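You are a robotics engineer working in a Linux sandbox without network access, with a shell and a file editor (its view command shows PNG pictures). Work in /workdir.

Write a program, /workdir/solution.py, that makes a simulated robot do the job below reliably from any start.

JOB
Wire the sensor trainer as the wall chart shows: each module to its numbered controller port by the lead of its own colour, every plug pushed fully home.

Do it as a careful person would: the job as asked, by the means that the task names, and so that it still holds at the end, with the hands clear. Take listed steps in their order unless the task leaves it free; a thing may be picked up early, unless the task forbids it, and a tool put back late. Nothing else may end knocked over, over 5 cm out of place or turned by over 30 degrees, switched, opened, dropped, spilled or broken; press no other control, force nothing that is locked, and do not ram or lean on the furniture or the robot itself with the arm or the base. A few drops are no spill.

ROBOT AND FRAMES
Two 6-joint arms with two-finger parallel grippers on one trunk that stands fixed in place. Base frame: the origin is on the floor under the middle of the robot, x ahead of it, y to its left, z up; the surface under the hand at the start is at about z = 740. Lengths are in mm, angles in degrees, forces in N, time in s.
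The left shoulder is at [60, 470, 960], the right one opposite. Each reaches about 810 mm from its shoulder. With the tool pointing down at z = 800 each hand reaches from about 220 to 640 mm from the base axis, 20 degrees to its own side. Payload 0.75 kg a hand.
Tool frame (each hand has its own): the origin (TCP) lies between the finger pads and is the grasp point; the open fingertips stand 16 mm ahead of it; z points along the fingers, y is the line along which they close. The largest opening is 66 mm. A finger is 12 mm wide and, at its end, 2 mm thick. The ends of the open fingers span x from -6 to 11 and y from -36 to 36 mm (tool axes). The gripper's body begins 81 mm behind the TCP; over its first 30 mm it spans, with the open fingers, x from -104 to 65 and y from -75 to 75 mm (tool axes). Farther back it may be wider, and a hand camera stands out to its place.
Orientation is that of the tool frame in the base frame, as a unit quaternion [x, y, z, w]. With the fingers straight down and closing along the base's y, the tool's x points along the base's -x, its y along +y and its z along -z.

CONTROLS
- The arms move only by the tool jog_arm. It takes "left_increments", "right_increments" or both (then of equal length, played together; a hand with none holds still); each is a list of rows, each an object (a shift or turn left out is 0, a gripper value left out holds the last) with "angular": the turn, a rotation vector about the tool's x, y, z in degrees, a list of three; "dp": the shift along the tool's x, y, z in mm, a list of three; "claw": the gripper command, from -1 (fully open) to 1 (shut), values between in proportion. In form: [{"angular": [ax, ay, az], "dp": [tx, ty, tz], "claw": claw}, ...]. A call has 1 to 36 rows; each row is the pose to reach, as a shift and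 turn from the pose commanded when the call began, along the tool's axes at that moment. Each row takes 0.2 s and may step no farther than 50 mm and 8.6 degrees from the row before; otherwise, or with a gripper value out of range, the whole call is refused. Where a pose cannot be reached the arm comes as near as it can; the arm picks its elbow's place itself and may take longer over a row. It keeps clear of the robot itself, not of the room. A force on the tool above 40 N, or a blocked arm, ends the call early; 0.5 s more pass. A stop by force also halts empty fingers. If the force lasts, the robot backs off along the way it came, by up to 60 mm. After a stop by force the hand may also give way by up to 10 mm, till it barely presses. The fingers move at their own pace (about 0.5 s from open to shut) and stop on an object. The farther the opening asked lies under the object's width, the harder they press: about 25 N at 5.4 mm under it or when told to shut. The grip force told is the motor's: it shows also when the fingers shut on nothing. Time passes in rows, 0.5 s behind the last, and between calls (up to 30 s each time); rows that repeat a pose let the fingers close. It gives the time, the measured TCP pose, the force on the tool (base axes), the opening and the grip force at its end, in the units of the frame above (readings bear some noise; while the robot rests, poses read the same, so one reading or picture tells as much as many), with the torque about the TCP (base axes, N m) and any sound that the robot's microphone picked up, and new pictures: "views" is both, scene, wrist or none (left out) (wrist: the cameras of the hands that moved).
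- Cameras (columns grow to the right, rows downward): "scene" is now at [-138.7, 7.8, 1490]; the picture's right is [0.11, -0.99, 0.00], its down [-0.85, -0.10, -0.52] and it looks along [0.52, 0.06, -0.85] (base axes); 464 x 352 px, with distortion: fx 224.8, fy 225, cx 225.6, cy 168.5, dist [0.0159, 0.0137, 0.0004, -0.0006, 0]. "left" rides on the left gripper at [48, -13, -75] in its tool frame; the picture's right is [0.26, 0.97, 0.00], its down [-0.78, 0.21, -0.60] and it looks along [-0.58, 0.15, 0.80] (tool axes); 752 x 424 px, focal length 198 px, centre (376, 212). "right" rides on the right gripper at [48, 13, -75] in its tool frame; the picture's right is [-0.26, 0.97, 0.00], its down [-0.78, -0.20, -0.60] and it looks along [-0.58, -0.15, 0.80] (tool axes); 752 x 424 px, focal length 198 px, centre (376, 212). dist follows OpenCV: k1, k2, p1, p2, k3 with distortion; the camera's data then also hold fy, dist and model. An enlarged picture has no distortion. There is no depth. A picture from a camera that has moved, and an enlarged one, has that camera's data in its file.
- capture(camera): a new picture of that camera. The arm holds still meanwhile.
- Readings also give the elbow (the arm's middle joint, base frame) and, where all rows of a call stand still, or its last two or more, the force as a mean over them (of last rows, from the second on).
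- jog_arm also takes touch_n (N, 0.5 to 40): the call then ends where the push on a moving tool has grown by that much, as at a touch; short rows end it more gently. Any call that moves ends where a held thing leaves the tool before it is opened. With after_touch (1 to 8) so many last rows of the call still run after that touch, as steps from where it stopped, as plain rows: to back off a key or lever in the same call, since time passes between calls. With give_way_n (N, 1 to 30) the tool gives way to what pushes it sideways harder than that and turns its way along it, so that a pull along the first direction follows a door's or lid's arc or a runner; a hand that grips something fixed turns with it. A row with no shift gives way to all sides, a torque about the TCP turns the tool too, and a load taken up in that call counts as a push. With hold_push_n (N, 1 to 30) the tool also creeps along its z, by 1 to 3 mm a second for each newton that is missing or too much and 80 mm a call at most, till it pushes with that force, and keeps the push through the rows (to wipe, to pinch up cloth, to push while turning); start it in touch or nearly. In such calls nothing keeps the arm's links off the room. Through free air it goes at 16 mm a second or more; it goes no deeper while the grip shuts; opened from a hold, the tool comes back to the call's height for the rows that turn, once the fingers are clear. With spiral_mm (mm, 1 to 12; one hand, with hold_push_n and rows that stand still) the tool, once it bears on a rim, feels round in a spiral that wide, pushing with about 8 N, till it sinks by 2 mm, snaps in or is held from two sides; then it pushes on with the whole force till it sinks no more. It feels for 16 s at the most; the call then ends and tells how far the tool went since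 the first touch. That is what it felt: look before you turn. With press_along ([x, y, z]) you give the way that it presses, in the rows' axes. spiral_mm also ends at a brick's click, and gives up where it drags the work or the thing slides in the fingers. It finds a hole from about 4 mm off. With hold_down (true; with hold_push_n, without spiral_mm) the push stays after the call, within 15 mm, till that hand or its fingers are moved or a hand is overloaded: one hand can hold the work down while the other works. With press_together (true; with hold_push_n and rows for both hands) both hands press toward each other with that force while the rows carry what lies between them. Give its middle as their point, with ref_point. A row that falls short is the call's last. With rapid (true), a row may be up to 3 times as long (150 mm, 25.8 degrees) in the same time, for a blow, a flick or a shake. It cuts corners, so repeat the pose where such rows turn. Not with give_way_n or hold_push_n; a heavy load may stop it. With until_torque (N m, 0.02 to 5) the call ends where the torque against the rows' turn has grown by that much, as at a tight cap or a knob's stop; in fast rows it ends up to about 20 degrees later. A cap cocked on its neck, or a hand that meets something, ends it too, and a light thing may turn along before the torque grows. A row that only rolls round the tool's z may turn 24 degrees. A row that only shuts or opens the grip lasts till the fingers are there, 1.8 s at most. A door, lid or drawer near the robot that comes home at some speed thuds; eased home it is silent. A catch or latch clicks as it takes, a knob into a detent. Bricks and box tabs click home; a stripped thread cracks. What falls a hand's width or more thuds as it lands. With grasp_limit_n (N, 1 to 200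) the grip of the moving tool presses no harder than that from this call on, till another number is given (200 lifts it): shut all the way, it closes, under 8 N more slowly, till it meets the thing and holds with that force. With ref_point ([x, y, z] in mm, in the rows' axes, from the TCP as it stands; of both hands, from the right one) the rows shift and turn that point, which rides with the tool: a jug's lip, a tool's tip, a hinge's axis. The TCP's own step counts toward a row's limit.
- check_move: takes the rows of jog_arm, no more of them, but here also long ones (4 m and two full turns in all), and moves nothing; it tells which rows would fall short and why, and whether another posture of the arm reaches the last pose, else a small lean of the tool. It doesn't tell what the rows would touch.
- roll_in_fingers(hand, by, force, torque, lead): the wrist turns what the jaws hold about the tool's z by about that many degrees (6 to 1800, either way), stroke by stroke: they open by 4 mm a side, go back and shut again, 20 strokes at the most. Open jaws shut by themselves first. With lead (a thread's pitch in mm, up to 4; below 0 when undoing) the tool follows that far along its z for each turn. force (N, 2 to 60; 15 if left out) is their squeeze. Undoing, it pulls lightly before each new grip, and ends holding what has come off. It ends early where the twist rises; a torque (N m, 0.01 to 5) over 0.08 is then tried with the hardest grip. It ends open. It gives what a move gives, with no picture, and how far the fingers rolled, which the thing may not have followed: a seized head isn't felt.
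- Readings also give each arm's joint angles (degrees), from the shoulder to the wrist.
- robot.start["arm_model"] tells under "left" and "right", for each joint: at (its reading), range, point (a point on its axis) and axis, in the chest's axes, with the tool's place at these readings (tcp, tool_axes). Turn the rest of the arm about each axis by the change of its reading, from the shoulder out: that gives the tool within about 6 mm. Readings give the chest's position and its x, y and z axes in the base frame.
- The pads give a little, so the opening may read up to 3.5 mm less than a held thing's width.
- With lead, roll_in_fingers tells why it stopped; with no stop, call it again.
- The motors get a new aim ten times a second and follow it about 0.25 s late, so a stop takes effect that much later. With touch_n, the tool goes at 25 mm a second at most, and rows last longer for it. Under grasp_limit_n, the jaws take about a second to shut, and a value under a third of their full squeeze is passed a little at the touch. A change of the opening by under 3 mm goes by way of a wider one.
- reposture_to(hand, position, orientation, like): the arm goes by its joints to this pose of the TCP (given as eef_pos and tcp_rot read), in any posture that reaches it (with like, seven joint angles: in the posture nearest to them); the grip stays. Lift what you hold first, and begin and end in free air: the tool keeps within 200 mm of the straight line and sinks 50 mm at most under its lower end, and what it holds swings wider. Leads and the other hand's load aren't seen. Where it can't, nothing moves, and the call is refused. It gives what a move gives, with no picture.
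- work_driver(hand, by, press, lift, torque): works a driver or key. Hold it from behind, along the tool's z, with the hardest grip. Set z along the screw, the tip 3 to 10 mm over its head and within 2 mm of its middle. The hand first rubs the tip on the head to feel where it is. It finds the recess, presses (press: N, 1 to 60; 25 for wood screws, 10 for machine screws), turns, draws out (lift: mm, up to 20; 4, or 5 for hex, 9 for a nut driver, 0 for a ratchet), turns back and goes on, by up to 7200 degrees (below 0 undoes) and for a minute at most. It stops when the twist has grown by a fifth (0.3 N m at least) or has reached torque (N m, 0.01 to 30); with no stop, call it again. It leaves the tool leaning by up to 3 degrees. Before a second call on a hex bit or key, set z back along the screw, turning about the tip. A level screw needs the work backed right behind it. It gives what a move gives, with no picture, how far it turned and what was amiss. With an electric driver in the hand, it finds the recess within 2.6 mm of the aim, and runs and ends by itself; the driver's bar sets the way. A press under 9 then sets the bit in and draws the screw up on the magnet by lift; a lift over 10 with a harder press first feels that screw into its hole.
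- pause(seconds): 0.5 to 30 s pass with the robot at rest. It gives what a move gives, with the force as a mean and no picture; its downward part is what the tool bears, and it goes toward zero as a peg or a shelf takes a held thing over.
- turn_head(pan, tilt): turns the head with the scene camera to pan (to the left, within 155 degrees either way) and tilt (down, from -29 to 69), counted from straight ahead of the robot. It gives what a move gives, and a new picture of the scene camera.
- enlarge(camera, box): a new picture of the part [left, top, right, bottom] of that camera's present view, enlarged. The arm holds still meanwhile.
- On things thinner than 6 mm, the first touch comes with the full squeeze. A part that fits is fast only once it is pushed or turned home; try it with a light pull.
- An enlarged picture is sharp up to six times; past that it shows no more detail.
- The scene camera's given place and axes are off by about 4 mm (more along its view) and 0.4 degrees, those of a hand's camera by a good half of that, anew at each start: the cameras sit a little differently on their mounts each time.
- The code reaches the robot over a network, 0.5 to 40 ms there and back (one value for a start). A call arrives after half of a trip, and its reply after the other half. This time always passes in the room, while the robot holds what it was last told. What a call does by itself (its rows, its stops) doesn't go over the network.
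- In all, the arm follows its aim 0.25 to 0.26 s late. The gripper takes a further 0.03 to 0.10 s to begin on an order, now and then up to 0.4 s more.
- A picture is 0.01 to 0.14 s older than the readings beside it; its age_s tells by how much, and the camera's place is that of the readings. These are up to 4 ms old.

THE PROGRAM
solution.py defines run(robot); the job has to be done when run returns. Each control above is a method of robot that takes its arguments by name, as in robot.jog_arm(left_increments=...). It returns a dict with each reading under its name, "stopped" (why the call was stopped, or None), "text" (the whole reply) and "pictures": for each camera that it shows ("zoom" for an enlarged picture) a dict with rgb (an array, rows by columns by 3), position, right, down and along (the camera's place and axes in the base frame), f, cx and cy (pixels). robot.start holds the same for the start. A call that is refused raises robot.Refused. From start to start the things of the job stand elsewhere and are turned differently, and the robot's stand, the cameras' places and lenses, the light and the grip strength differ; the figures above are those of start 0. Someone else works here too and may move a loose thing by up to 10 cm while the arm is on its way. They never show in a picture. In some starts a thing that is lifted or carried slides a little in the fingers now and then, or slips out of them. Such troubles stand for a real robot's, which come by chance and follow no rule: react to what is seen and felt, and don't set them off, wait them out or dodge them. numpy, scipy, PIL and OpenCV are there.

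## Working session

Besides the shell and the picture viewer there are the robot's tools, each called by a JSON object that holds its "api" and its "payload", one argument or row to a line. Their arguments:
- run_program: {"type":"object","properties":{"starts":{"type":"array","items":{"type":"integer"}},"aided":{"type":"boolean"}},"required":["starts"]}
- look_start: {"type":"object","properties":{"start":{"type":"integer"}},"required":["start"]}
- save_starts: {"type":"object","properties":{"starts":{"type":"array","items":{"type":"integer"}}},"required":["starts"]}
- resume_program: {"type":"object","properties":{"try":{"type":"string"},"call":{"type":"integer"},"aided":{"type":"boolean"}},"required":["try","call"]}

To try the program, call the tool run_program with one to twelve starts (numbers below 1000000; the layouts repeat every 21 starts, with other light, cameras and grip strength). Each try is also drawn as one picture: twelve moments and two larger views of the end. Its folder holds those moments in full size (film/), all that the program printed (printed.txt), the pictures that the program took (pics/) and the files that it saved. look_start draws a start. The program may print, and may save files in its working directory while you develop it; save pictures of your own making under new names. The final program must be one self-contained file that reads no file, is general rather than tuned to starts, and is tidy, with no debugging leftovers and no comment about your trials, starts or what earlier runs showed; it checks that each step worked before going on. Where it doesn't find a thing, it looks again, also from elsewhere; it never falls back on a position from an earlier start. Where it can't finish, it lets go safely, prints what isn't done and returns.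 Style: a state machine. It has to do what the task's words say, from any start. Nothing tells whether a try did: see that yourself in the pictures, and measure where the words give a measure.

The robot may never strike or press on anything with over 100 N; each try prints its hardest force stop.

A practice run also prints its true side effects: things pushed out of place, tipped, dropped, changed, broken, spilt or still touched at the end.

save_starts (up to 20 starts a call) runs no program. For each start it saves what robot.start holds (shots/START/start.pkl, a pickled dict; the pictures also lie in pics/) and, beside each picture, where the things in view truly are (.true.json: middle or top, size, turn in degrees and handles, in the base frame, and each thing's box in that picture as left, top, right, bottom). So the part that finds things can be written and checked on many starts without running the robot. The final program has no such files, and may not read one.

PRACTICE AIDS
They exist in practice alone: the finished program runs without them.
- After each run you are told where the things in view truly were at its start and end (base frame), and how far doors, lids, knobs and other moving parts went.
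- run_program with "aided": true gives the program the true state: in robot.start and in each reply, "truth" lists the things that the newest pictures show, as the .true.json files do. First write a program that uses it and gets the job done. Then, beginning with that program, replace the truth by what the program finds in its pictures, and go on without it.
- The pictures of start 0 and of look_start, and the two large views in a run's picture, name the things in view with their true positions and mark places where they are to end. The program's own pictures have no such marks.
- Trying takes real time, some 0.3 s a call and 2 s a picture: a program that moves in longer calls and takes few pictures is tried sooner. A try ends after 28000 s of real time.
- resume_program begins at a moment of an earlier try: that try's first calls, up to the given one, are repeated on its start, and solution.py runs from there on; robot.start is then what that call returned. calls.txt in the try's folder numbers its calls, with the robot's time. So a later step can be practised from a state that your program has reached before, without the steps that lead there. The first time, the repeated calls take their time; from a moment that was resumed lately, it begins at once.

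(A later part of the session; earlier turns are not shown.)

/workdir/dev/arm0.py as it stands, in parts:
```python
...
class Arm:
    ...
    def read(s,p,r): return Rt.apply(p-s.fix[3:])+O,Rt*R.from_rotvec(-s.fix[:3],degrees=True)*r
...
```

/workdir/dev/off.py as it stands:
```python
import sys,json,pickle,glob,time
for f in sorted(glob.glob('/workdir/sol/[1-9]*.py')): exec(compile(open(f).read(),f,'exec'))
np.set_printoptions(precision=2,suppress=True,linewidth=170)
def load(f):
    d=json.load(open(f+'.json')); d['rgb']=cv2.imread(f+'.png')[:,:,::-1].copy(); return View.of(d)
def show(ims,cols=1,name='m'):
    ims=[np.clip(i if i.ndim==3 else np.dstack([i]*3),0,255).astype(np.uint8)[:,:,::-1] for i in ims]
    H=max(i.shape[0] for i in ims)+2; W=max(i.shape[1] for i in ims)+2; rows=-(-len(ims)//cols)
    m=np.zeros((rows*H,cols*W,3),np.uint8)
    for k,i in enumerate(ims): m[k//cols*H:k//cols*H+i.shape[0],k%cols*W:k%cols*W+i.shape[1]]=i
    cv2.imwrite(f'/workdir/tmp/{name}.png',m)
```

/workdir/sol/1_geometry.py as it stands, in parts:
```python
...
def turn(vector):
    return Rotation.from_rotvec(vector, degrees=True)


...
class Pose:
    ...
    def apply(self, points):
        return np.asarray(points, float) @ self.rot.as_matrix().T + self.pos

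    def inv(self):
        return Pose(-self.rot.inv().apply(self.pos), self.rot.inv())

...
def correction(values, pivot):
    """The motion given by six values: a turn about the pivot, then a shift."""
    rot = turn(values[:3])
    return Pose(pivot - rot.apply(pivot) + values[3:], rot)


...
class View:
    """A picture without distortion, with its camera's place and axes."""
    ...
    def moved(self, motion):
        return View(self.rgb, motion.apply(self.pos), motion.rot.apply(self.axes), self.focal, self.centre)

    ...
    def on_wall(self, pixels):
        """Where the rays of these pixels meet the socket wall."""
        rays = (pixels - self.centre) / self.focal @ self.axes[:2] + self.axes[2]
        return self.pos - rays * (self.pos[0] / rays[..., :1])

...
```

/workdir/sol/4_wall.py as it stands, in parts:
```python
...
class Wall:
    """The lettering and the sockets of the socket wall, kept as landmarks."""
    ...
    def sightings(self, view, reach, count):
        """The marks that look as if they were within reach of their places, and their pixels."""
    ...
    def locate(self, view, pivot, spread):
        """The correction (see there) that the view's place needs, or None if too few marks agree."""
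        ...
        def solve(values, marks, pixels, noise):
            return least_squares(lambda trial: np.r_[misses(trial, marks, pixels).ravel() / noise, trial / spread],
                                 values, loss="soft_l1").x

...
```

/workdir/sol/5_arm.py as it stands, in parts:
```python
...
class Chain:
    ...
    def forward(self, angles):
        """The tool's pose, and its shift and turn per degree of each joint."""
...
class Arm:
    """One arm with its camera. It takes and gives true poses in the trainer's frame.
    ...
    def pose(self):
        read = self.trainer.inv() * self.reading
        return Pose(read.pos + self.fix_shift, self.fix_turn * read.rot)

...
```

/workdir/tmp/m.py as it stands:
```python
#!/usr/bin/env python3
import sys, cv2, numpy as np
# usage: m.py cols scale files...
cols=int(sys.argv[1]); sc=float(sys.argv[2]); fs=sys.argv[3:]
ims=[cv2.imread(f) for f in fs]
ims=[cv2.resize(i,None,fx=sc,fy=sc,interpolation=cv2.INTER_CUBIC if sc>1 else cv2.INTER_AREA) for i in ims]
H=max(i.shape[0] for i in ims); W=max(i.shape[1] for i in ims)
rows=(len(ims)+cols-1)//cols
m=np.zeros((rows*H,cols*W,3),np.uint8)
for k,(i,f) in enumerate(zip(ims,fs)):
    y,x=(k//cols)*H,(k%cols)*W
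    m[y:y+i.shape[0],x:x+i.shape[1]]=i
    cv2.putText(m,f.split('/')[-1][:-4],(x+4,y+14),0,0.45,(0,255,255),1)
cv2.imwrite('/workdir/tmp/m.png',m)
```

```bash
cd /workdir && ls runs/013_start0/pics/*.png | sed 's/.*\///' | tr '\n' ' ' | cut -c1-2500; python3 tmp/m.py 2 1 runs/013_start0/pics/20[0-9]_right.png runs/013_start0/pics/216_right.png runs/013_start0/pics/231_right.png runs/013_start0/pics/233_right.png  runs/013_start0/pics/244_right.png
```

```text
000_left.png 000_right.png 000_scene.png 002_left.png 004_right.png 005_scene.png 006_zoom.png 007_zoom.png 008_zoom.png 009_zoom.png 010_zoom.png 011_zoom.png 012_zoom.png 015_right.png 017_right.png 018_zoom.png 020_zoom.png 024_zoom.png 025_zoom.png 028_right.png 029_zoom.png 031_zoom.png 035_zoom.png 036_zoom.png 039_left.png 041_left.png 042_zoom.png 044_zoom.png 048_zoom.png 050_left.png 053_zoom.png 056_zoom.png 059_zoom.png 061_left.png 063_zoom.png 069_zoom.png 076_zoom.png 079_left.png 081_zoom.png 083_zoom.png 088_zoom.png 093_zoom.png 094_zoom.png 097_left.png 098_zoom.png 100_zoom.png 103_zoom.png 106_left.png 107_zoom.png 111_zoom.png 116_zoom.png 121_zoom.png 122_zoom.png 124_right.png 125_zoom.png 128_zoom.png 131_zoom.png 138_zoom.png 139_zoom.png 141_right.png 142_zoom.png 145_zoom.png 148_zoom.png 150_right.png 151_zoom.png 157_zoom.png 159_zoom.png 161_right.png 164_zoom.png 167_zoom.png 171_zoom.png 176_zoom.png 177_zoom.png 180_right.png 181_zoom.png 183_zoom.png 186_zoom.png 188_right.png 189_zoom.png 195_zoom.png 199_zoom.png 204_zoom.png 205_zoom.png 207_right.png 208_zoom.png 210_zoom.png 214_zoom.png 216_right.png 217_zoom.png 219_zoom.png 223_zoom.png 228_zoom.png 229_zoom.png 231_right.png 233_right.png 235_right.png 236_zoom.png 239_zoom.png 242_zoom.png 244_right.png 245_zoom.png 247_zoom.png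 249_zoom.png 251_right.png 253_zoom.png 260_zoom.png 261_zoom.png 263_right.png 264_zoom.png 267_zoom.png 270_zoom.png 272_right.png 273_zoom.png 274_zoom.png 275_zoom.png 277_zoom.png 279_zoom.png 281_right.png 283_zoom.png 290_zoom.png 291_zoom.png 293_right.png 294_zoom.png 296_zoom.png 300_zoom.png 302_right.png 303_zoom.png 307_zoom.png 309_zoom.png 311_right.png 313_zoom.png 320_zoom.png 321_zoom.png 323_right.png 324_zoom.png 326_zoom.png 329_zoom.png 332_right.png 333_zoom.png 334_zoom.png 335_zoom.png 337_zoom.png 339_zoom.png 341_right.png 343_zoom.png 349_zoom.png 350_zoom.png 353_right.png 354_zoom.png 356_zoom.png 359_zoom.png 365_zoom.png 366_zoom.png 368_left.png 369_zoom.png 372_zoom.png 375_zoom.png 377_left.png 379_zoom.png 381_zoom.png 385_zoom.png 389_zoom.png 390_zoom.png 393_left.png 394_zoom.png 396_zoom.png 399_zoom.png 401_left.png 403_zoom.png 406_zoom.png 410_zoom.png 415_zoom.png 416_zoom.png 418_left.png 419_zoom.png 421_zoom.png 424_zoom.png 425_zoom.png 427_right.png 429_right.png 431_right.png 432_zoom.png 434_zoom.png 438_zoom.png 440_right.png 441_zoom.png 442_zoom.png 443_zoom.png 448_zoom.png 450_zoom.
```

View /workdir/tmp/m.png

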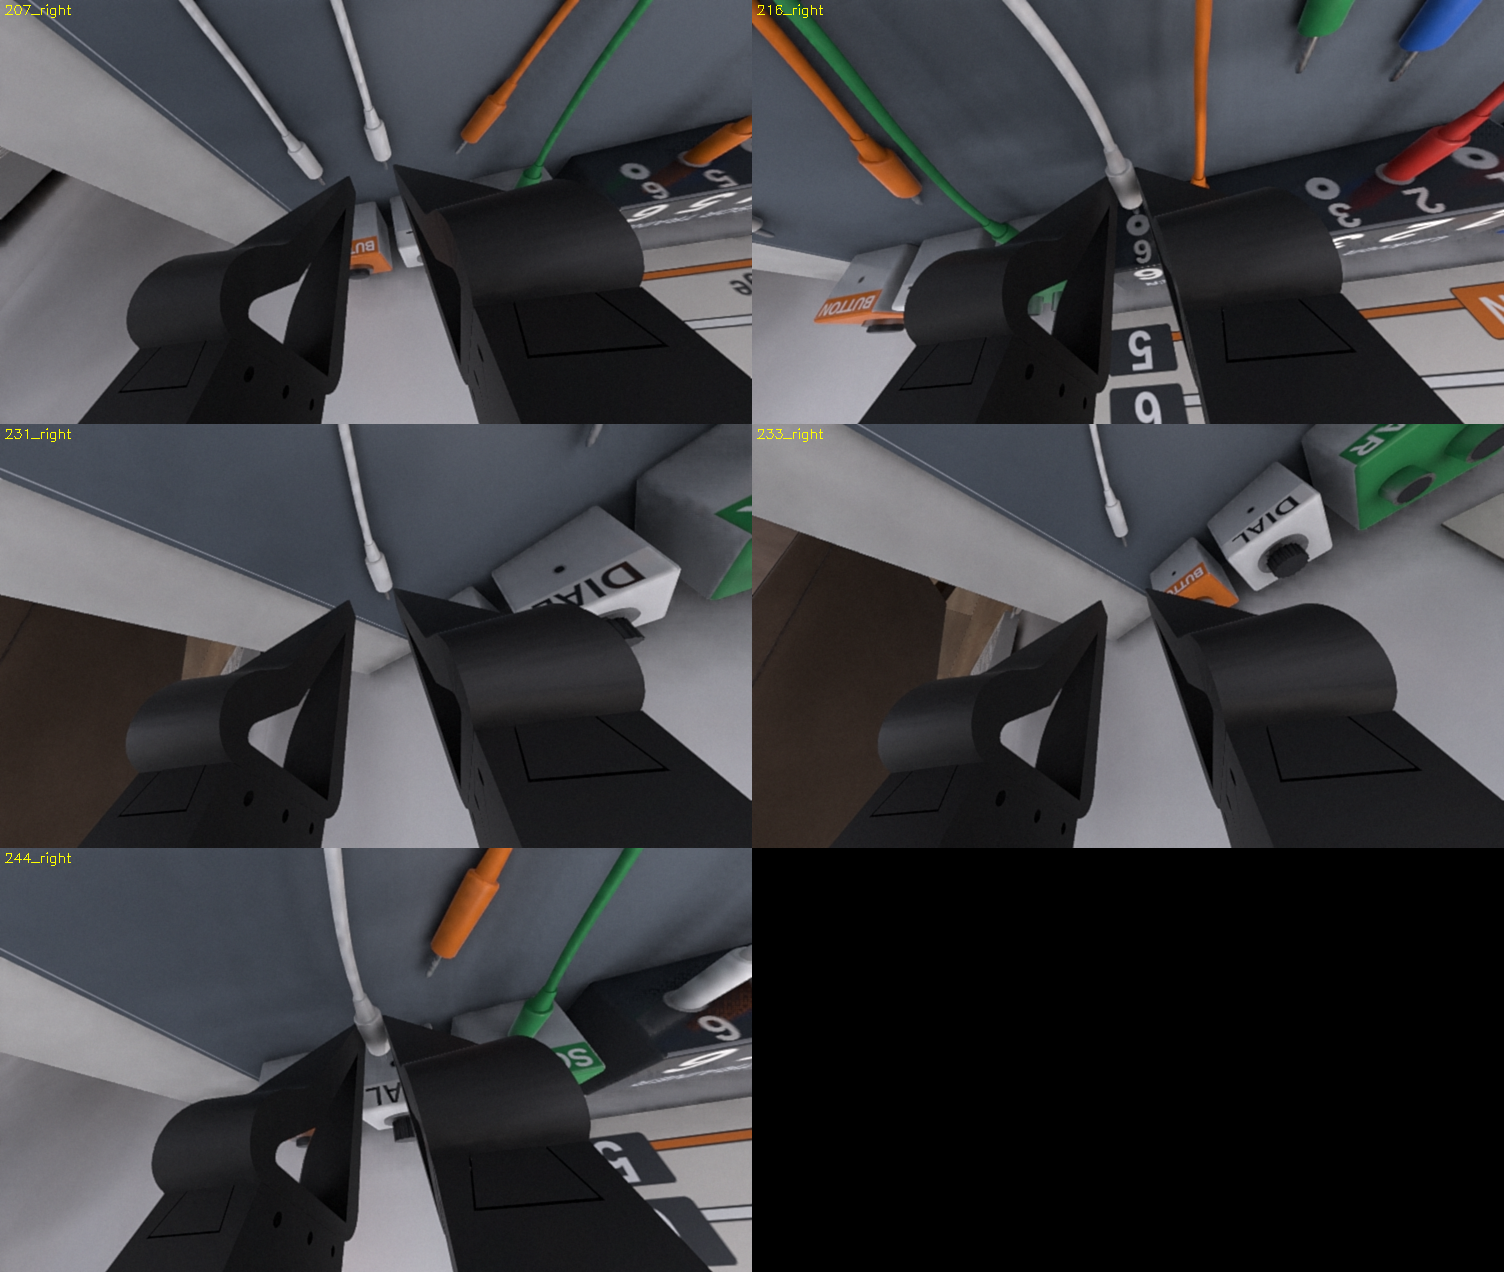

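```bash
cd /workdir && cat > dev/f1.py <<'EOF'
exec(open('/workdir/dev/off.py').read())
import re
class Rb: pass
rb=Rb(); rb.start=pickle.load(open('/workdir/shots/0/start.pkl','rb'))
A={s:Arm(rb,s) for s in('left','right')}
for a in A.values(): a.chain.limits=np.array([[-999,999]]*6)
vs,tp,tq=pickle.load(open('runs/013_start0/wall.pkl','rb'))
wall=Wall([View(*v) for v in vs]); TR=Pose(tp,Rotation.from_quat(tq))
MOUNT={'left':np.array([2.81,-0.86,-4.76]),'right':np.array([0.08,-0.91,4.48])}
import io,contextlib
out=[]
for side in A:
    a=A[side]; a.trainer=TR; a.mount=MOUNT[side]
    a.fix_turn,a.fix_shift=(turn([-2.2,.3,0]),np.array([-2.5,-8,-5.7])) if side=='left' else (turn([3.5,1.5,-4]),np.array([-4,-9.5,-6.5]))
    for f in sorted(glob.glob(f'runs/013_start0/pics/*_{side}.png'))[2:]:
        v=load(f[:-4]); rot=Rotation.from_matrix(v.axes.T@a.camera.axes); a.reading=Pose(v.pos-rot.apply(a.camera.pos),rot)
        w=v.moved(a.pose*Pose(a.mount,Rotation.identity())*a.reading.inv())
        with contextlib.redirect_stdout(io.StringIO()):
            val=wall.locate(w,a.pose.pos,1.5*np.array([1,1,1,2.8,2.8,2.8]))
        if val is None: print(f,'none',a.pose.pos); continue
        m,p=wall.sightings(w.moved(correction(val,a.pose.pos)),3,1)
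        e=np.linalg.norm((w.moved(correction(val,a.pose.pos)).on_wall(p)-m)[:,1:],axis=1); m,p=m[e<.8],p[e<.8]
        q=a.chain.solve(a.reading,a.chain.rest)
        print(f[-14:],len(m),a.pose.pos,q.round(),(turn(val[:3])*a.fix_turn).as_rotvec(degrees=True),a.fix_shift+val[3:])
        out.append((side,f,q,m,p,v.focal,v.centre))
pickle.dump(out,open('tmp/sight.pkl','wb'))
EOF
time python3 dev/f1.py
```

```text
s/039_left.png 9 [-92.16 143.22  59.14] [ 47.  35.  90. -25.  42.  64.] [-2.17  0.46  0.28] [-2.49 -7.81 -5.34]
s/041_left.png 12 [-88.24 151.75  64.61] [ 46.  35.  90. -26.  44.  64.] [-2.19  0.47  0.18] [-2.55 -7.83 -5.75]
s/050_left.png 14 [-48.15  53.85  40.47] [ 51.  55.  56. -25.  57.  62.] [-2.19  0.2  -0.27] [-3.07 -8.06 -6.2 ]
s/061_left.png 14 [-46.36  49.49  36.63] [ 51.  58.  51. -23.  60.  60.] [-2.26  0.14 -0.33] [-2.96 -8.32 -5.68]
s/079_left.png 26 [-45.76  96.37 144.38] [ 47.  44.  55. -17.  71.  55.] [-2.38  0.27 -0.56] [-3.47 -8.48 -5.46]
s/097_left.png 9 [-87.34  86.2   63.98] [ 51.  44.  73. -24.  54.  65.] [-2.21  0.54 -0.05] [-3.21 -8.35 -6.07]
s/106_left.png 8 [-45.67 170.14  39.98] [ 42.  40.  86. -28.  40.  61.] [-2.2  -0.32  0.09] [-1.91 -7.14 -5.88]
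s/368_left.png 8 [-88.76 319.35  64.55] [ 28.  20. 117. -28.  27.  51.] [-2.08  0.1   0.5 ] [ 0.04 -6.95 -5.03]
s/377_left.png 4 [-48.53 244.01  41.32] [ 34.  33. 100. -29.  31.  56.] [-2.04  0.22  0.53] [-1.91 -6.82 -4.87]
s/393_left.png 5 [-87.82 193.27  63.16] [ 45.  36.  89. -28.  55.  91.] [-2.18  0.68  0.17] [-3.17 -8.84 -6.89]
s/401_left.png 4 [-44.55 320.73  43.31] [ 25.  28. 108. -26.  27.  47.] [-1.98  0.19  0.68] [-0.44 -6.55 -4.6 ]
s/418_left.png 6 [-87.92 258.46  61.94] [ 38.  28. 104. -31.  42.  82.] [-2.12  0.75  0.39] [-1.91 -8.13 -6.17]
s/509_left.png 6 [-85.42 259.54  63.94] [ 38.  28. 103. -32.  43.  85.] [-2.2   0.48  0.2 ] [-2.15 -7.76 -6.8 ]
s/517_left.png 12 [-44.63  20.08  42.25] [ 51.  56.  55. -22.  48.  66.] [-2.14  1.16 -0.14] [-3.14 -8.31 -3.83]
s/739_left.png 6 [-103.15   27.91   61.59] [ 57.  55.  52. -25.  68.  78.] [-2.12  0.77 -0.41] [-4.8  -8.48 -6.9 ]
s/747_left.png 10 [-46.39  87.15  41.83] [ 48.  50.  65. -24.  52.  61.] [-2.2   0.54 -0.11] [-3.24 -8.06 -5.52]
s/762_left.png 4 [-85.11  -5.67  64.13] [51. 53. 54. -1. 52. -4.] [-2.34 -0.15  0.22] [-2.64 -7.55 -3.  ]
s/770_left.png 11 [-51.45 -14.33  37.06] [ 53.  57.  57. -23.  37.  73.] [-2.08  0.05 -0.  ] [-2.88 -7.16 -3.61]
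/015_right.png 9 [-92.87  22.46  57.81] [ 56.  59.  45. -20.  65.  62.] [ 3.46  2.31 -3.49] [-3.62 -8.76 -6.78]
/017_right.png 10 [-89.28  32.09  60.47] [ 57.  63.  36. -22.  71.  58.] [ 3.48  2.09 -3.19] [-4.28 -9.02 -7.87]
/028_right.png 5 [ -84.79 -270.23   66.  ] [ 31.  22. 113. -31.  27.  52.] [ 3.63  0.58 -5.3 ] [ -4.24 -10.77  -4.9 ]
/124_right.png 9 [-86.78 -32.22  63.86] [ 53.  48.  65. -23.  56.  57.] [ 3.55  1.85 -4.06] [-4.12 -8.86 -7.08]
/141_right.png 7 [ -87.81 -154.31   63.47] [ 44.  32.  95. -27.  40.  57.] [ 3.6   1.56 -4.91] [-4.37 -9.85 -5.72]
/150_right.png 11 [-42.52 -50.81  42.61] [ 48.  53.  61. -23.  53.  54.] [ 3.76  1.48 -4.06] [ -3.64 -10.11  -6.42]
/161_right.png 9 [-43.6  -47.04  35.53] [ 49.  55.  57. -23.  56.  54.] [ 3.73  1.5  -4.02] [-3.75 -9.76 -6.36]
/180_right.png 4 [-88.54 -86.86  60.53] [ 50.  41.  80. -25.  49.  59.] [ 3.49  1.66 -4.51] [-4.49 -9.47 -6.78]
runs/013_start0/pics/188_right.png none [ -40.95 -167.62   43.73]
/207_right.png 4 [ -86.45 -270.83   63.52] [ 31.  23. 113. -29.  28.  49.] [ 3.62  0.79 -5.25] [ -4.03 -10.85  -4.76]
/216_right.png 10 [-42.87 -86.86  39.49] [ 46.  48.  71. -25.  47.  54.] [ 3.73  1.26 -4.41] [ -3.59 -10.58  -6.34]
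runs/013_start0/pics/231_right.png none [ -84.99 -311.88   63.11]
/233_right.png 8 [ -82.13 -310.8   133.29] [ 30.  17. 106. -30.  50.  78.] [ 3.91  1.   -4.57] [-6.27 -7.94 -6.39]
runs/013_start0/pics/235_right.png none [ -81.35 -313.98   62.31]
runs/013_start0/pics/244_right.png none [ -41.27 -245.38   41.39]
runs/013_start0/pics/251_right.png none [ -38.82 -242.59   29.82]
/263_right.png 4 [ -76.57 -197.06   64.22] [ 42.  34.  92. -31.  51.  85.] [ 3.66  1.78 -4.76] [-5.94 -9.69 -6.73]
runs/013_start0/pics/272_right.png none [ -40.56 -319.     42.17]
runs/013_start0/pics/281_right.png none [ -42.61 -321.29   33.75]
/293_right.png 5 [ -92.14 -251.37   63.42] [ 38.  28. 103. -35.  46.  92.] [ 3.53  1.54 -5.09] [-6.74 -9.65 -6.4 ]
runs/013_start0/pics/302_right.png none [ -43.54 -242.84   40.34]
runs/013_start0/pics/311_right.png none [ -36.95 -244.42   30.24]
/323_right.png 4 [ -89.12 -306.71   62.43] [ 32.  28. 105. -35.  49. 104.] [ 3.56  1.83 -4.65] [ -5.99 -10.14  -5.89]
runs/013_start0/pics/332_right.png none [ -43.39 -319.53   41.65]
runs/013_start0/pics/341_right.png none [ -43.08 -320.35   31.56]
/353_right.png 17 [-98.57 -16.07  62.85] [ 54.  47.  68. -21.  50.  46.] [ 3.45  1.94 -4.2 ] [-3.68 -9.31 -6.36]
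runs/013_start0/pics/427_right.png none [-101.88 -278.01   62.45]
/429_right.png 6 [ -99.49 -278.73  133.74] [ 36.  21.  99. -29.  62. 102.] [ 3.86  1.24 -4.4 ] [-6.99 -7.67 -8.11]
runs/013_start0/pics/431_right.png none [ -97.59 -283.14   65.17]
runs/013_start0/pics/440_right.png none [ -41.24 -319.67   40.95]
runs/013_start0/pics/452_right.png none [ -34.06 -327.7    34.2 ]
/464_right.png 6 [ -79.73 -246.34   65.32] [ 37.  29. 102. -34.  44.  85.] [ 3.62  1.51 -5.04] [-6.68 -9.84 -6.03]
runs/013_start0/pics/472_right.png none [ -37.75 -243.73   43.65]
runs/013_start0/pics/481_right.png none [ -40.09 -243.04   29.74]
/493_right.png 14 [-97.39 -17.4   62.81] [ 54.  47.  66. -21.  52.  48.] [ 3.48  2.   -4.17] [-4.04 -8.94 -6.02]
/537_right.png 5 [ -83.6  -244.12   63.81] [ 37.  28. 104. -35.  42.  82.] [ 3.56  1.61 -5.11] [ -6.63 -10.02  -5.97]
runs/013_start0/pics/545_right.png none [ -40.6  -242.81   40.25]
runs/013_start0/pics/553_right.png none [ -37.34 -241.92   29.95]
runs/013_start0/pics/565_right.png none [ -88.86 -308.11   61.32]
/567_right.png 7 [ -87.3  -306.84  134.67] [ 32.  18. 104. -30.  56.  90.] [ 3.79  1.09 -4.64] [-7.25 -7.44 -7.53]
/569_right.png 4 [ -86.71 -310.3    64.77] [ 31.  27. 106. -35.  47.  97.] [ 3.45  1.79 -4.4 ] [ -6.2  -10.41  -5.49]
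runs/013_start0/pics/577_right.png none [ -40.31 -319.39   41.55]
runs/013_start0/pics/584_right.png none [ -41.92 -317.21   24.68]
/596_right.png 12 [-86.68  28.77  62.48] [ 58.  58.  47. -26.  61.  57.] [ 3.51  2.03 -3.52] [-4.39 -9.38 -8.08]
/604_right.png 11 [-49.54 -11.76  45.84] [ 52.  56.  54. -27.  55.  59.] [ 3.72  1.78 -3.8 ] [ -4.15 -10.56  -7.22]
/615_right.png 9 [-43.33 -15.18  40.13] [ 52.  59.  50. -28.  58.  58.] [ 3.65  1.84 -3.79] [ -4.35 -10.47  -7.6 ]
/624_right.png 8 [-42.77 -15.28  40.76] [ 52.  60.  47. -25.  60.  56.] [ 3.74  1.69 -3.67] [-4.05 -9.91 -6.83]
/633_right.png 7 [-42.37 -18.67  39.79] [ 51.  59.  48. -25.  60.  56.] [ 3.74  1.65 -3.7 ] [-4.23 -9.6  -6.97]
/653_right.png 11 [-94.26 -18.65  63.76] [ 55.  47.  69. -29.  49.  58.] [ 3.5   1.96 -4.17] [ -4.56 -10.22  -7.42]
/655_right.png 10 [-98.06 -16.66  64.87] [ 56.  46.  70. -29.  49.  58.] [ 3.49  2.03 -4.21] [ -4.32 -10.28  -7.45]
/670_right.png 5 [-95.51 -37.13  60.11] [ 54.  65.  32. -21.  89. 105.] [ 3.54  2.04 -3.1 ] [-5.26 -8.12 -8.08]
/678_right.png 10 [-43.86 -20.24  43.55] [ 48.  54.  57. -13.  50.  52.] [ 3.75  1.62 -4.07] [-2.68 -9.88 -4.09]
/689_right.png 11 [-42.47 -20.51  33.32] [ 47.  57.  53. -10.  53.  48.] [ 3.76  1.55 -4.05] [-2.22 -9.1  -3.48]
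/700_right.png 7 [-99.32 -20.33  56.93] [ 57.  57.  49. -26.  73.  83.] [ 3.39  2.18 -3.64] [-5.31 -8.49 -8.49]
/702_right.png 4 [-97.61 -18.18  65.95] [ 57.  56.  50. -27.  72.  84.] [ 3.35  2.21 -3.68] [-5.4  -8.34 -8.62]
/710_right.png 11 [-44.93 -19.14  45.24] [ 49.  52.  62. -18.  44.  56.] [ 3.76  1.64 -4.15] [ -2.64 -10.69  -4.46]
/719_right.png 10 [-44.05 -17.68  33.61] [ 49.  55.  58. -17.  47.  54.] [ 3.73  1.66 -4.14] [ -2.42 -10.15  -4.4 ]
/728_right.png 10 [-42.32 -18.61  32.33] [ 48.  56.  56. -14.  50.  51.] [ 3.75  1.59 -4.1 ] [-2.61 -9.81 -4.26]
runs/013_start0/pics/788_right.png none [-104.33 -297.32   61.04]
/790_right.png 7 [-101.63 -295.03  130.7 ] [ 35.  19. 104. -31.  58.  97.] [ 3.74  1.27 -4.61] [-7.69 -7.52 -7.17]
runs/013_start0/pics/792_right.png none [ -98.93 -297.66   63.57]
runs/013_start0/pics/801_right.png none [ -41.52 -320.     42.72]
runs/013_start0/pics/813_right.png none [ -42.02 -322.6    33.94]
/824_right.png 6 [ -85.52 -243.16   65.15] [ 38.  30. 100. -34.  48.  92.] [ 3.54  1.35 -5.05] [-7.43 -9.53 -6.68]
runs/013_start0/pics/832_right.png none [ -39.9  -243.78   40.87]
runs/013_start0/pics/839_right.png none [ -37.19 -243.6    30.79]
/851_right.png 4 [ -86.22 -244.36   63.53] [ 37.  28. 104. -34.  41.  79.] [ 3.86  1.02 -5.06] [-8.74 -8.91 -5.66]
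runs/013_start0/pics/859_right.png none [ -37.72 -244.91   40.47]
runs/013_start0/pics/869_right.png none [ -32.04 -247.     31.27]
/880_right.png 4 [ -89.02 -313.84   62.52] [ 31.  26. 107. -35.  46.  97.] [ 3.46  1.76 -4.46] [ -6.85 -10.79  -5.48]
runs/013_start0/pics/889_right.png none [ -36.78 -320.55   41.46]
runs/013_start0/pics/901_right.png none [ -32.87 -319.43   33.43]
real	0m10.457s
user	0m10.393s
sys	0m0.136s
```

```bash
cd /workdir && cat > dev/f2.py <<'EOF'
exec(open('/workdir/dev/off.py').read())
class Rb: pass
rb=Rb(); rb.start=pickle.load(open('/workdir/shots/0/start.pkl','rb'))
A={s:Arm(rb,s) for s in('left','right')}
vs,tp,tq=pickle.load(open('runs/013_start0/wall.pkl','rb'))
TR=Pose(tp,Rotation.from_quat(tq))
MOUNT={'left':np.array([2.81,-0.86,-4.76]),'right':np.array([0.08,-0.91,4.48])}
D=pickle.load(open('tmp/sight.pkl','rb'))
def tool(a,q,x):
    t,r=a.chain.forward(q)
    g=r[2]*57.3/400
    t=a.chain.forward(q+x[:6]+x[15:21]*g)[0]
    return correction(np.r_[x[12:15],x[6:9]],np.zeros(3))*TR.inv()*t
def res(a,d,x):
    side,f,q,m,p,fo,ce=d
    v=View(None,a.camera.pos,a.camera.axes,fo,ce).moved(tool(a,q,x)*correction(np.r_[x[9:12],MOUNT[side]+x[21:24]],a.camera.pos))
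    return (v.on_wall(p)-m)[:,1:]
SP={'full':np.r_[[3]*6,[8]*3,[.5]*3,[.3]*3,[1e-3,1,1,1e-3,1,1e-3],[.5]*3],
    'nograv':np.r_[[3]*6,[8]*3,[.5]*3,[.3]*3,[1e-4]*6,[1e-4]*3],
    'joints+shift':np.r_[[3]*6,[8]*3,[1e-4]*3,[1e-4]*3,[1e-4]*6,[1e-4]*3],
    'joints':np.r_[[3]*6,[1e-4]*3,[1e-4]*3,[1e-4]*3,[1e-4]*6,[1e-4]*3]}
for side in A:
    a=A[side]; ds=[d for d in D if d[0]==side]
    for name,sp in SP.items():
        fit=least_squares(lambda x:np.r_[np.concatenate([res(a,d,x*sp).ravel() for d in ds])/.3,x],np.zeros(24),loss='soft_l1')
        x=fit.x*sp
        e=[res(a,d,x) for d in ds]
        print(side,name,'rms',np.sqrt(np.mean(np.concatenate(e)**2,0)),x)
        if name=='nograv':
            for d,k in zip(ds,e): print('   ',d[1][-14:],k.mean(0),k.std(0))
            for n in (244,272,302,332):
                if side=='right':
                    v=load(f'runs/013_start0/pics/{n}_right'); rot=Rotation.from_matrix(v.axes.T@a.camera.axes); rd=Pose(v.pos-rot.apply(a.camera.pos),rot)
                    t=tool(a,a.chain.solve(rd,a.chain.rest),x); print(n,t.pos-(TR.inv()*rd).pos)
EOF
time python3 dev/f2.py
```

```text
left full rms [0.27 0.18] [-0.09 -0.2  -0.16  1.97 -1.28 -0.63 -0.62 -1.62 -7.46 -0.01 -0.02  0.04 -0.1  -0.42  0.03 -0.    0.08 -0.19  0.   -0.38  0.    0.71 -0.13 -0.27]
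left nograv rms [0.37 0.18] [-0.1   0.02 -0.21  1.94 -1.19 -0.85 -1.25 -2.28 -4.8  -0.    0.01 -0.15 -0.25 -0.51  0.04  0.    0.   -0.   -0.   -0.   -0.    0.   -0.   -0.  ]
    s/039_left.png [-0.23 -0.06] [0.06 0.11]
    s/041_left.png [-0.02  0.03] [0.07 0.1 ]
    s/050_left.png [0.01 0.14] [0.24 0.12]
    s/061_left.png [ 0.12 -0.26] [0.29 0.15]
    s/079_left.png [ 0.01 -0.08] [0.17 0.14]
    s/097_left.png [0.11 0.01] [0.14 0.11]
    s/106_left.png [-0.37 -0.23] [0.23 0.11]
    s/368_left.png [0.09 0.14] [0.15 0.15]
    s/377_left.png [0.03 0.15] [0.16 0.1 ]
    s/393_left.png [ 0.53 -0.12] [0.09 0.12]
    s/401_left.png [-0.06  0.06] [0.04 0.03]
    s/418_left.png [0.24 0.05] [0.06 0.18]
    s/509_left.png [ 0.25 -0.  ] [0.09 0.09]
    s/517_left.png [-0.01 -0.01] [0.51 0.13]
    s/739_left.png [0.27 0.24] [0.35 0.06]
    s/747_left.png [-0.23  0.18] [0.5  0.11]
    s/762_left.png [-0.94  0.24] [0.2  0.15]
    s/770_left.png [-0.29 -0.01] [0.53 0.1 ]
left joints+shift rms [0.4  0.17] [-0.17 -0.37 -0.1   1.94 -1.22 -0.7  -2.71 -2.08 -8.84  0.    0.   -0.   -0.   -0.    0.   -0.   -0.   -0.   -0.   -0.    0.    0.   -0.   -0.  ]
left joints rms [0.7  0.98] [ 0.04  0.36  0.13  2.09 -1.88 -0.43  0.   -0.   -0.   -0.    0.    0.   -0.   -0.    0.   -0.    0.    0.   -0.   -0.   -0.    0.   -0.    0.  ]
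right full rms [0.41 0.26] [-1.38  0.76 -0.6   3.88 -0.73  1.82 -6.57 -7.69 -3.6   0.06  0.14 -0.23  0.17 -0.71 -0.    0.    0.2  -0.21  0.    0.19  0.   -1.4   0.2  -3.37]
right nograv rms [0.49 0.31] [-1.39  0.37 -0.33  3.82 -0.98  2.48 -7.11 -8.15 -0.76  0.25  0.18 -0.86  0.19 -0.67 -0.   -0.    0.   -0.   -0.   -0.   -0.    0.    0.   -0.  ]
    /015_right.png [ 0.1  -0.08] [0.8  0.11]
    /017_right.png [0.3  0.12] [0.33 0.25]
    /028_right.png [-0.02  0.06] [0.18 0.08]
    /124_right.png [-0.64  0.02] [0.82 0.11]
    /141_right.png [-0.06  0.09] [0.18 0.1 ]
    /150_right.png [-0.52 -0.09] [0.76 0.17]
    /161_right.png [-0.37 -0.39] [0.63 0.09]
    /180_right.png [0.02 0.14] [0.16 0.12]
    /207_right.png [-0.27  0.33] [0.07 0.08]
    /216_right.png [-0.12  0.03] [0.8  0.17]
    /233_right.png [-0.46 -0.27] [0.11 0.2 ]
    /263_right.png [-0.24 -0.31] [0.3  0.14]
    /293_right.png [-0.2 -0.2] [0.22 0.22]
    /323_right.png [ 0.01 -0.37] [0.16 0.11]
    /353_right.png [-0.2   0.23] [0.36 0.13]
    /429_right.png [-0.25 -0.06] [0.14 0.11]
    /464_right.png [-0.14 -0.22] [0.05 0.19]
    /493_right.png [-0.42 -0.06] [0.2  0.16]
    /537_right.png [-0.06  0.05] [0.09 0.23]
    /567_right.png [-0.1   0.78] [0.11 0.17]
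    /569_right.png [-0.13 -0.03] [0.09 0.19]
    /596_right.png [0.21 0.26] [0.33 0.21]
    /604_right.png [0.28 0.11] [0.37 0.12]
    /615_right.png [0.65 0.27] [0.62 0.28]
    /624_right.png [ 0.11 -0.37] [0.07 0.1 ]
    /633_right.png [-0.08 -0.14] [0.19 0.11]
    /653_right.png [0.07 0.2 ] [0.45 0.15]
    /655_right.png [0.14 0.24] [0.2  0.18]
    /670_right.png [ 0.25 -0.31] [0.18 0.13]
    /678_right.png [0.25 0.11] [0.24 0.15]
    /689_right.png [-0.17 -0.51] [0.48 0.27]
    /700_right.png [-0.3  -0.26] [0.16 0.24]
    /702_right.png [-0.13  0.02] [0.04 0.16]
    /710_right.png [ 0.32 -0.02] [0.43 0.12]
    /719_right.png [ 0.08 -0.21] [0.09 0.14]
    /728_right.png [ 0.18 -0.02] [0.19 0.17]
    /790_right.png [0.08 0.4 ] [0.14 0.2 ]
    /824_right.png [ 0.12 -0.21] [0.16 0.23]
    /851_right.png [0.28 0.3 ] [0.19 0.18]
    /880_right.png [0.14 0.37] [0.11 0.21]
244 [ -4.13 -12.31  -4.78]
272 [ -3.8  -12.88  -3.95]
302 [ -4.02 -12.96  -4.76]
332 [ -3.77 -12.97  -3.94]
right joints+shift rms [0.56 0.32] [-1.47  0.13 -0.38  3.86 -0.66  1.5  -8.22 -7.03 -3.68  0.    0.   -0.    0.   -0.    0.   -0.    0.   -0.   -0.   -0.    0.    0.    0.   -0.  ]
right joints rms [2.96 0.93] [-1.28 -0.42  1.13  4.13 -0.52  2.38 -0.   -0.    0.   -0.   -0.    0.    0.   -0.    0.    0.   -0.   -0.   -0.    0.    0.   -0.   -0.   -0.  ]
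real	0m36.176s
user	0m44.115s
sys	0m0.056s
```

```bash
cd /workdir && python3 tmp/m.py 3 0.8 runs/013_start0/d0{46,49,51,92,96}.jpg runs/013_start0/d{131,136,190,342,365,476,666}.jpg
```

```text
(no output)
```

View /workdir/tmp/m.png

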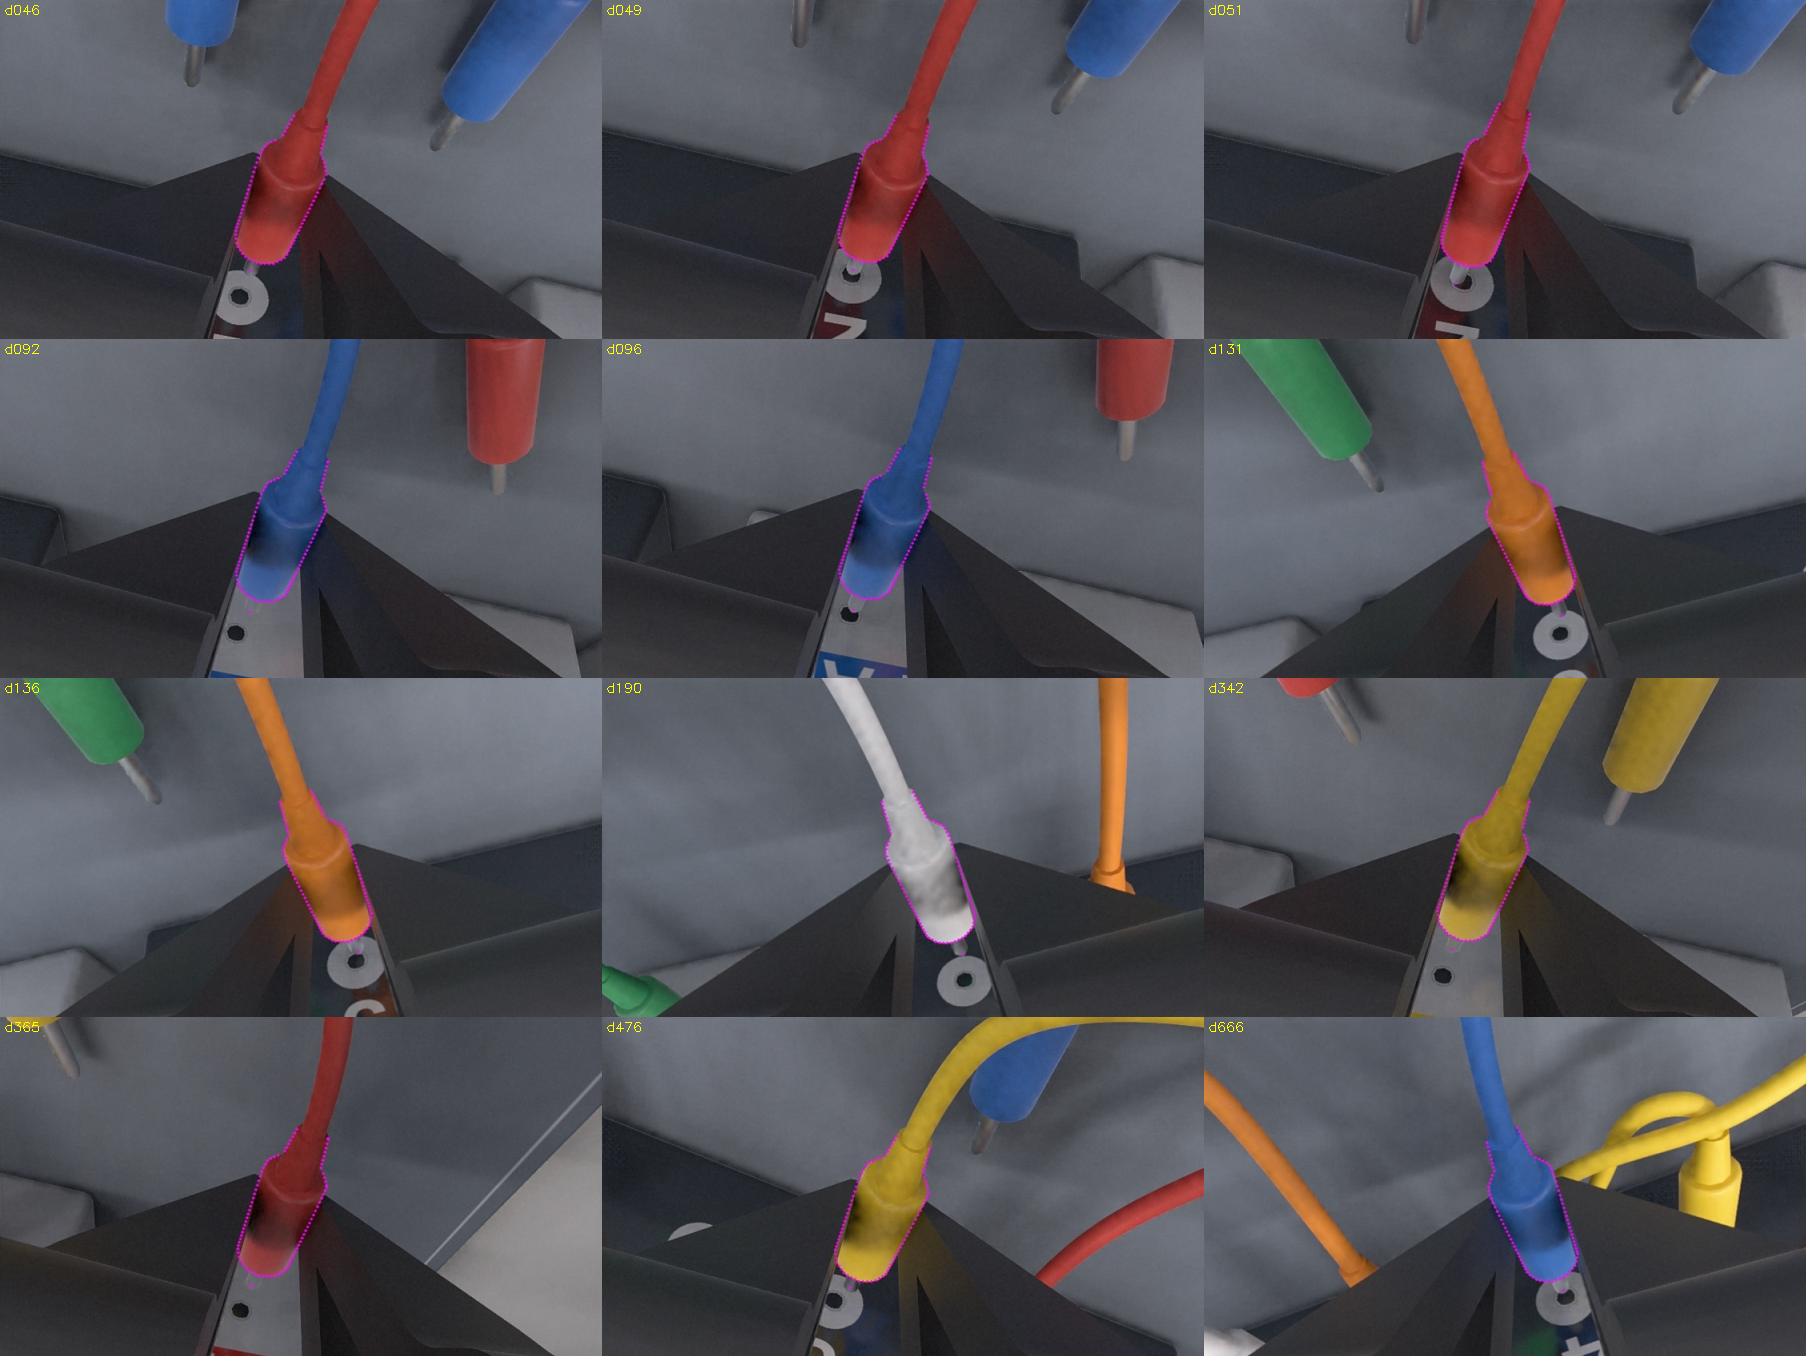

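```bash
cd /workdir && for r in 005 006 007 008 009 010 011; do echo "== $r"; wc -l runs/${r}_start0/printed.txt; done; sed -n '/^def run/,$p' runs/006_start0/solution.py | head -60; head -70 runs/006_start0/printed.txt | cut -c1-200
```

```text
== 005
8 runs/005_start0/printed.txt
== 006
15 runs/006_start0/printed.txt
== 007
21 runs/007_start0/printed.txt
== 008
14 runs/008_start0/printed.txt
== 009
63 runs/009_start0/printed.txt
== 010
38 runs/010_start0/printed.txt
== 011
32 runs/011_start0/printed.txt
def run(robot):
    b=C(robot)
    P=T([474,71,758])
    b.tgo('right',[-90,-120,70],ori(45,70),2,claw=-1)
    q=ori(30)
    tcp=P+[0,0,14.5]-np.array([3,0,0])
    b.tgo('left',tcp+[-10,0,80],q,2,claw=0.2); b.loc('left')
    b.tgo('left',tcp+[0,0,25],q,2); b.loc('left')
    b.tgo('left',tcp+[0,0,3],q,2); 
    b.tlook('right',P+[0,0,10],40)
    b.tgo('left',tcp,q,2); b.tlook('left',P,50)
    b.tlook('right',P+[0,0,10],40)
    b.step('left',claw=1,hold=2); b.show('left')
    b.tlook('left',P,50)
    b.tgo('left',tcp+[0,0,20],q,2,views='wrist'); b.tlook('left',P+[0,0,20],50)
    b.tlook('right',P+[0,0,30],40)
1 right at [ -93.32 -120.03   71.3 ] err [-3.32 -0.03  1.3 ] [ 4.68 -3.05 -4.12] F [-3.6, -2.3, 2.1] 66.0 0.0 None
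2 right at [ -89.59 -118.5    71.2 ] err [0.41 1.5  1.2 ] [0.93 0.16 0.49] F [-4.5, -2.6, 2.5] 66.0 0.1 None
3 left at [-87.44  86.46 100.7 ] err [-3.85  0.98  0.2 ] [0.17 0.78 0.88] F [-5.2, 6.3, 0.6] 26.0 0.1 None
4 left at [-82.79  83.78 102.2 ] err [ 0.8 -1.7  1.7] [-0.25 -0.17  0.2 ] F [-2.4, 4.0, 0.9] 26.0 0.0 None
corr [-2.05  2.8   0.07 -4.71 -2.18  1.23] [ 0  1  2  3  6  7  8  9 10 11]
6 left at [-71.85  86.25  45.93] err [1.74 0.76 0.43] [ 0.11 -0.1  -0.17] F [-3.5, 5.7, 1.8] 26.0 0.0 None
7 left at [-71.35  86.34  44.53] err [ 2.25  0.86 -0.97] [ 0.08 -0.35 -0.06] F [-1.3, 3.4, 1.3] 26.0 0.0 None
corr [-1.99  2.31  0.04 -6.5  -1.87  1.08] [ 0  6 10 11]
9 left at [-75.25  85.78  23.48] err [-1.66  0.3  -0.02] [0.21 0.25 0.14] F [-4.2, 6.3, 1.7] 26.0 0.1 None
10 left at [-74.38  84.36  23.48] err [-0.78 -1.12 -0.02] [-0.16  0.14  0.18] F [-4.2, 6.4, 3.2] 26.0 0.1 None
12 left at [-73.4   83.15  22.28] err [ 0.2  -2.33  1.78] [-0.38 -0.34 -0.34] F [-2.7, 3.4, 2.0] 26.0 0.0 None
13 left at [-73.49  83.75  21.08] err [ 0.11 -1.73  0.58] [-0.22 -0.23 -0.07] F [-3.6, 3.7, 3.0] 26.0 0.1 None
16  left [477.3  71.  772. ] [147.46   1.74   0.99] F [-3.7, 3.2, 3.2] gap 10.8 25.8 J [52.6, 48.9, 0.0, 76.2, -40.8, 43.2, 80.5] None 
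18 left at [-73.48  90.05  24.28] err [  0.11   4.57 -16.22] [ 1.07  1.07 -0.01] F [4.3, -6.0, -3.3] 10.8 25.0 None
19 left at [-72.54  86.53  41.28] err [1.05 1.05 0.78] [ 0.26 -0.11  0.4 ] F [4.7, -6.1, -5.0] 10.8 24.3 None
```

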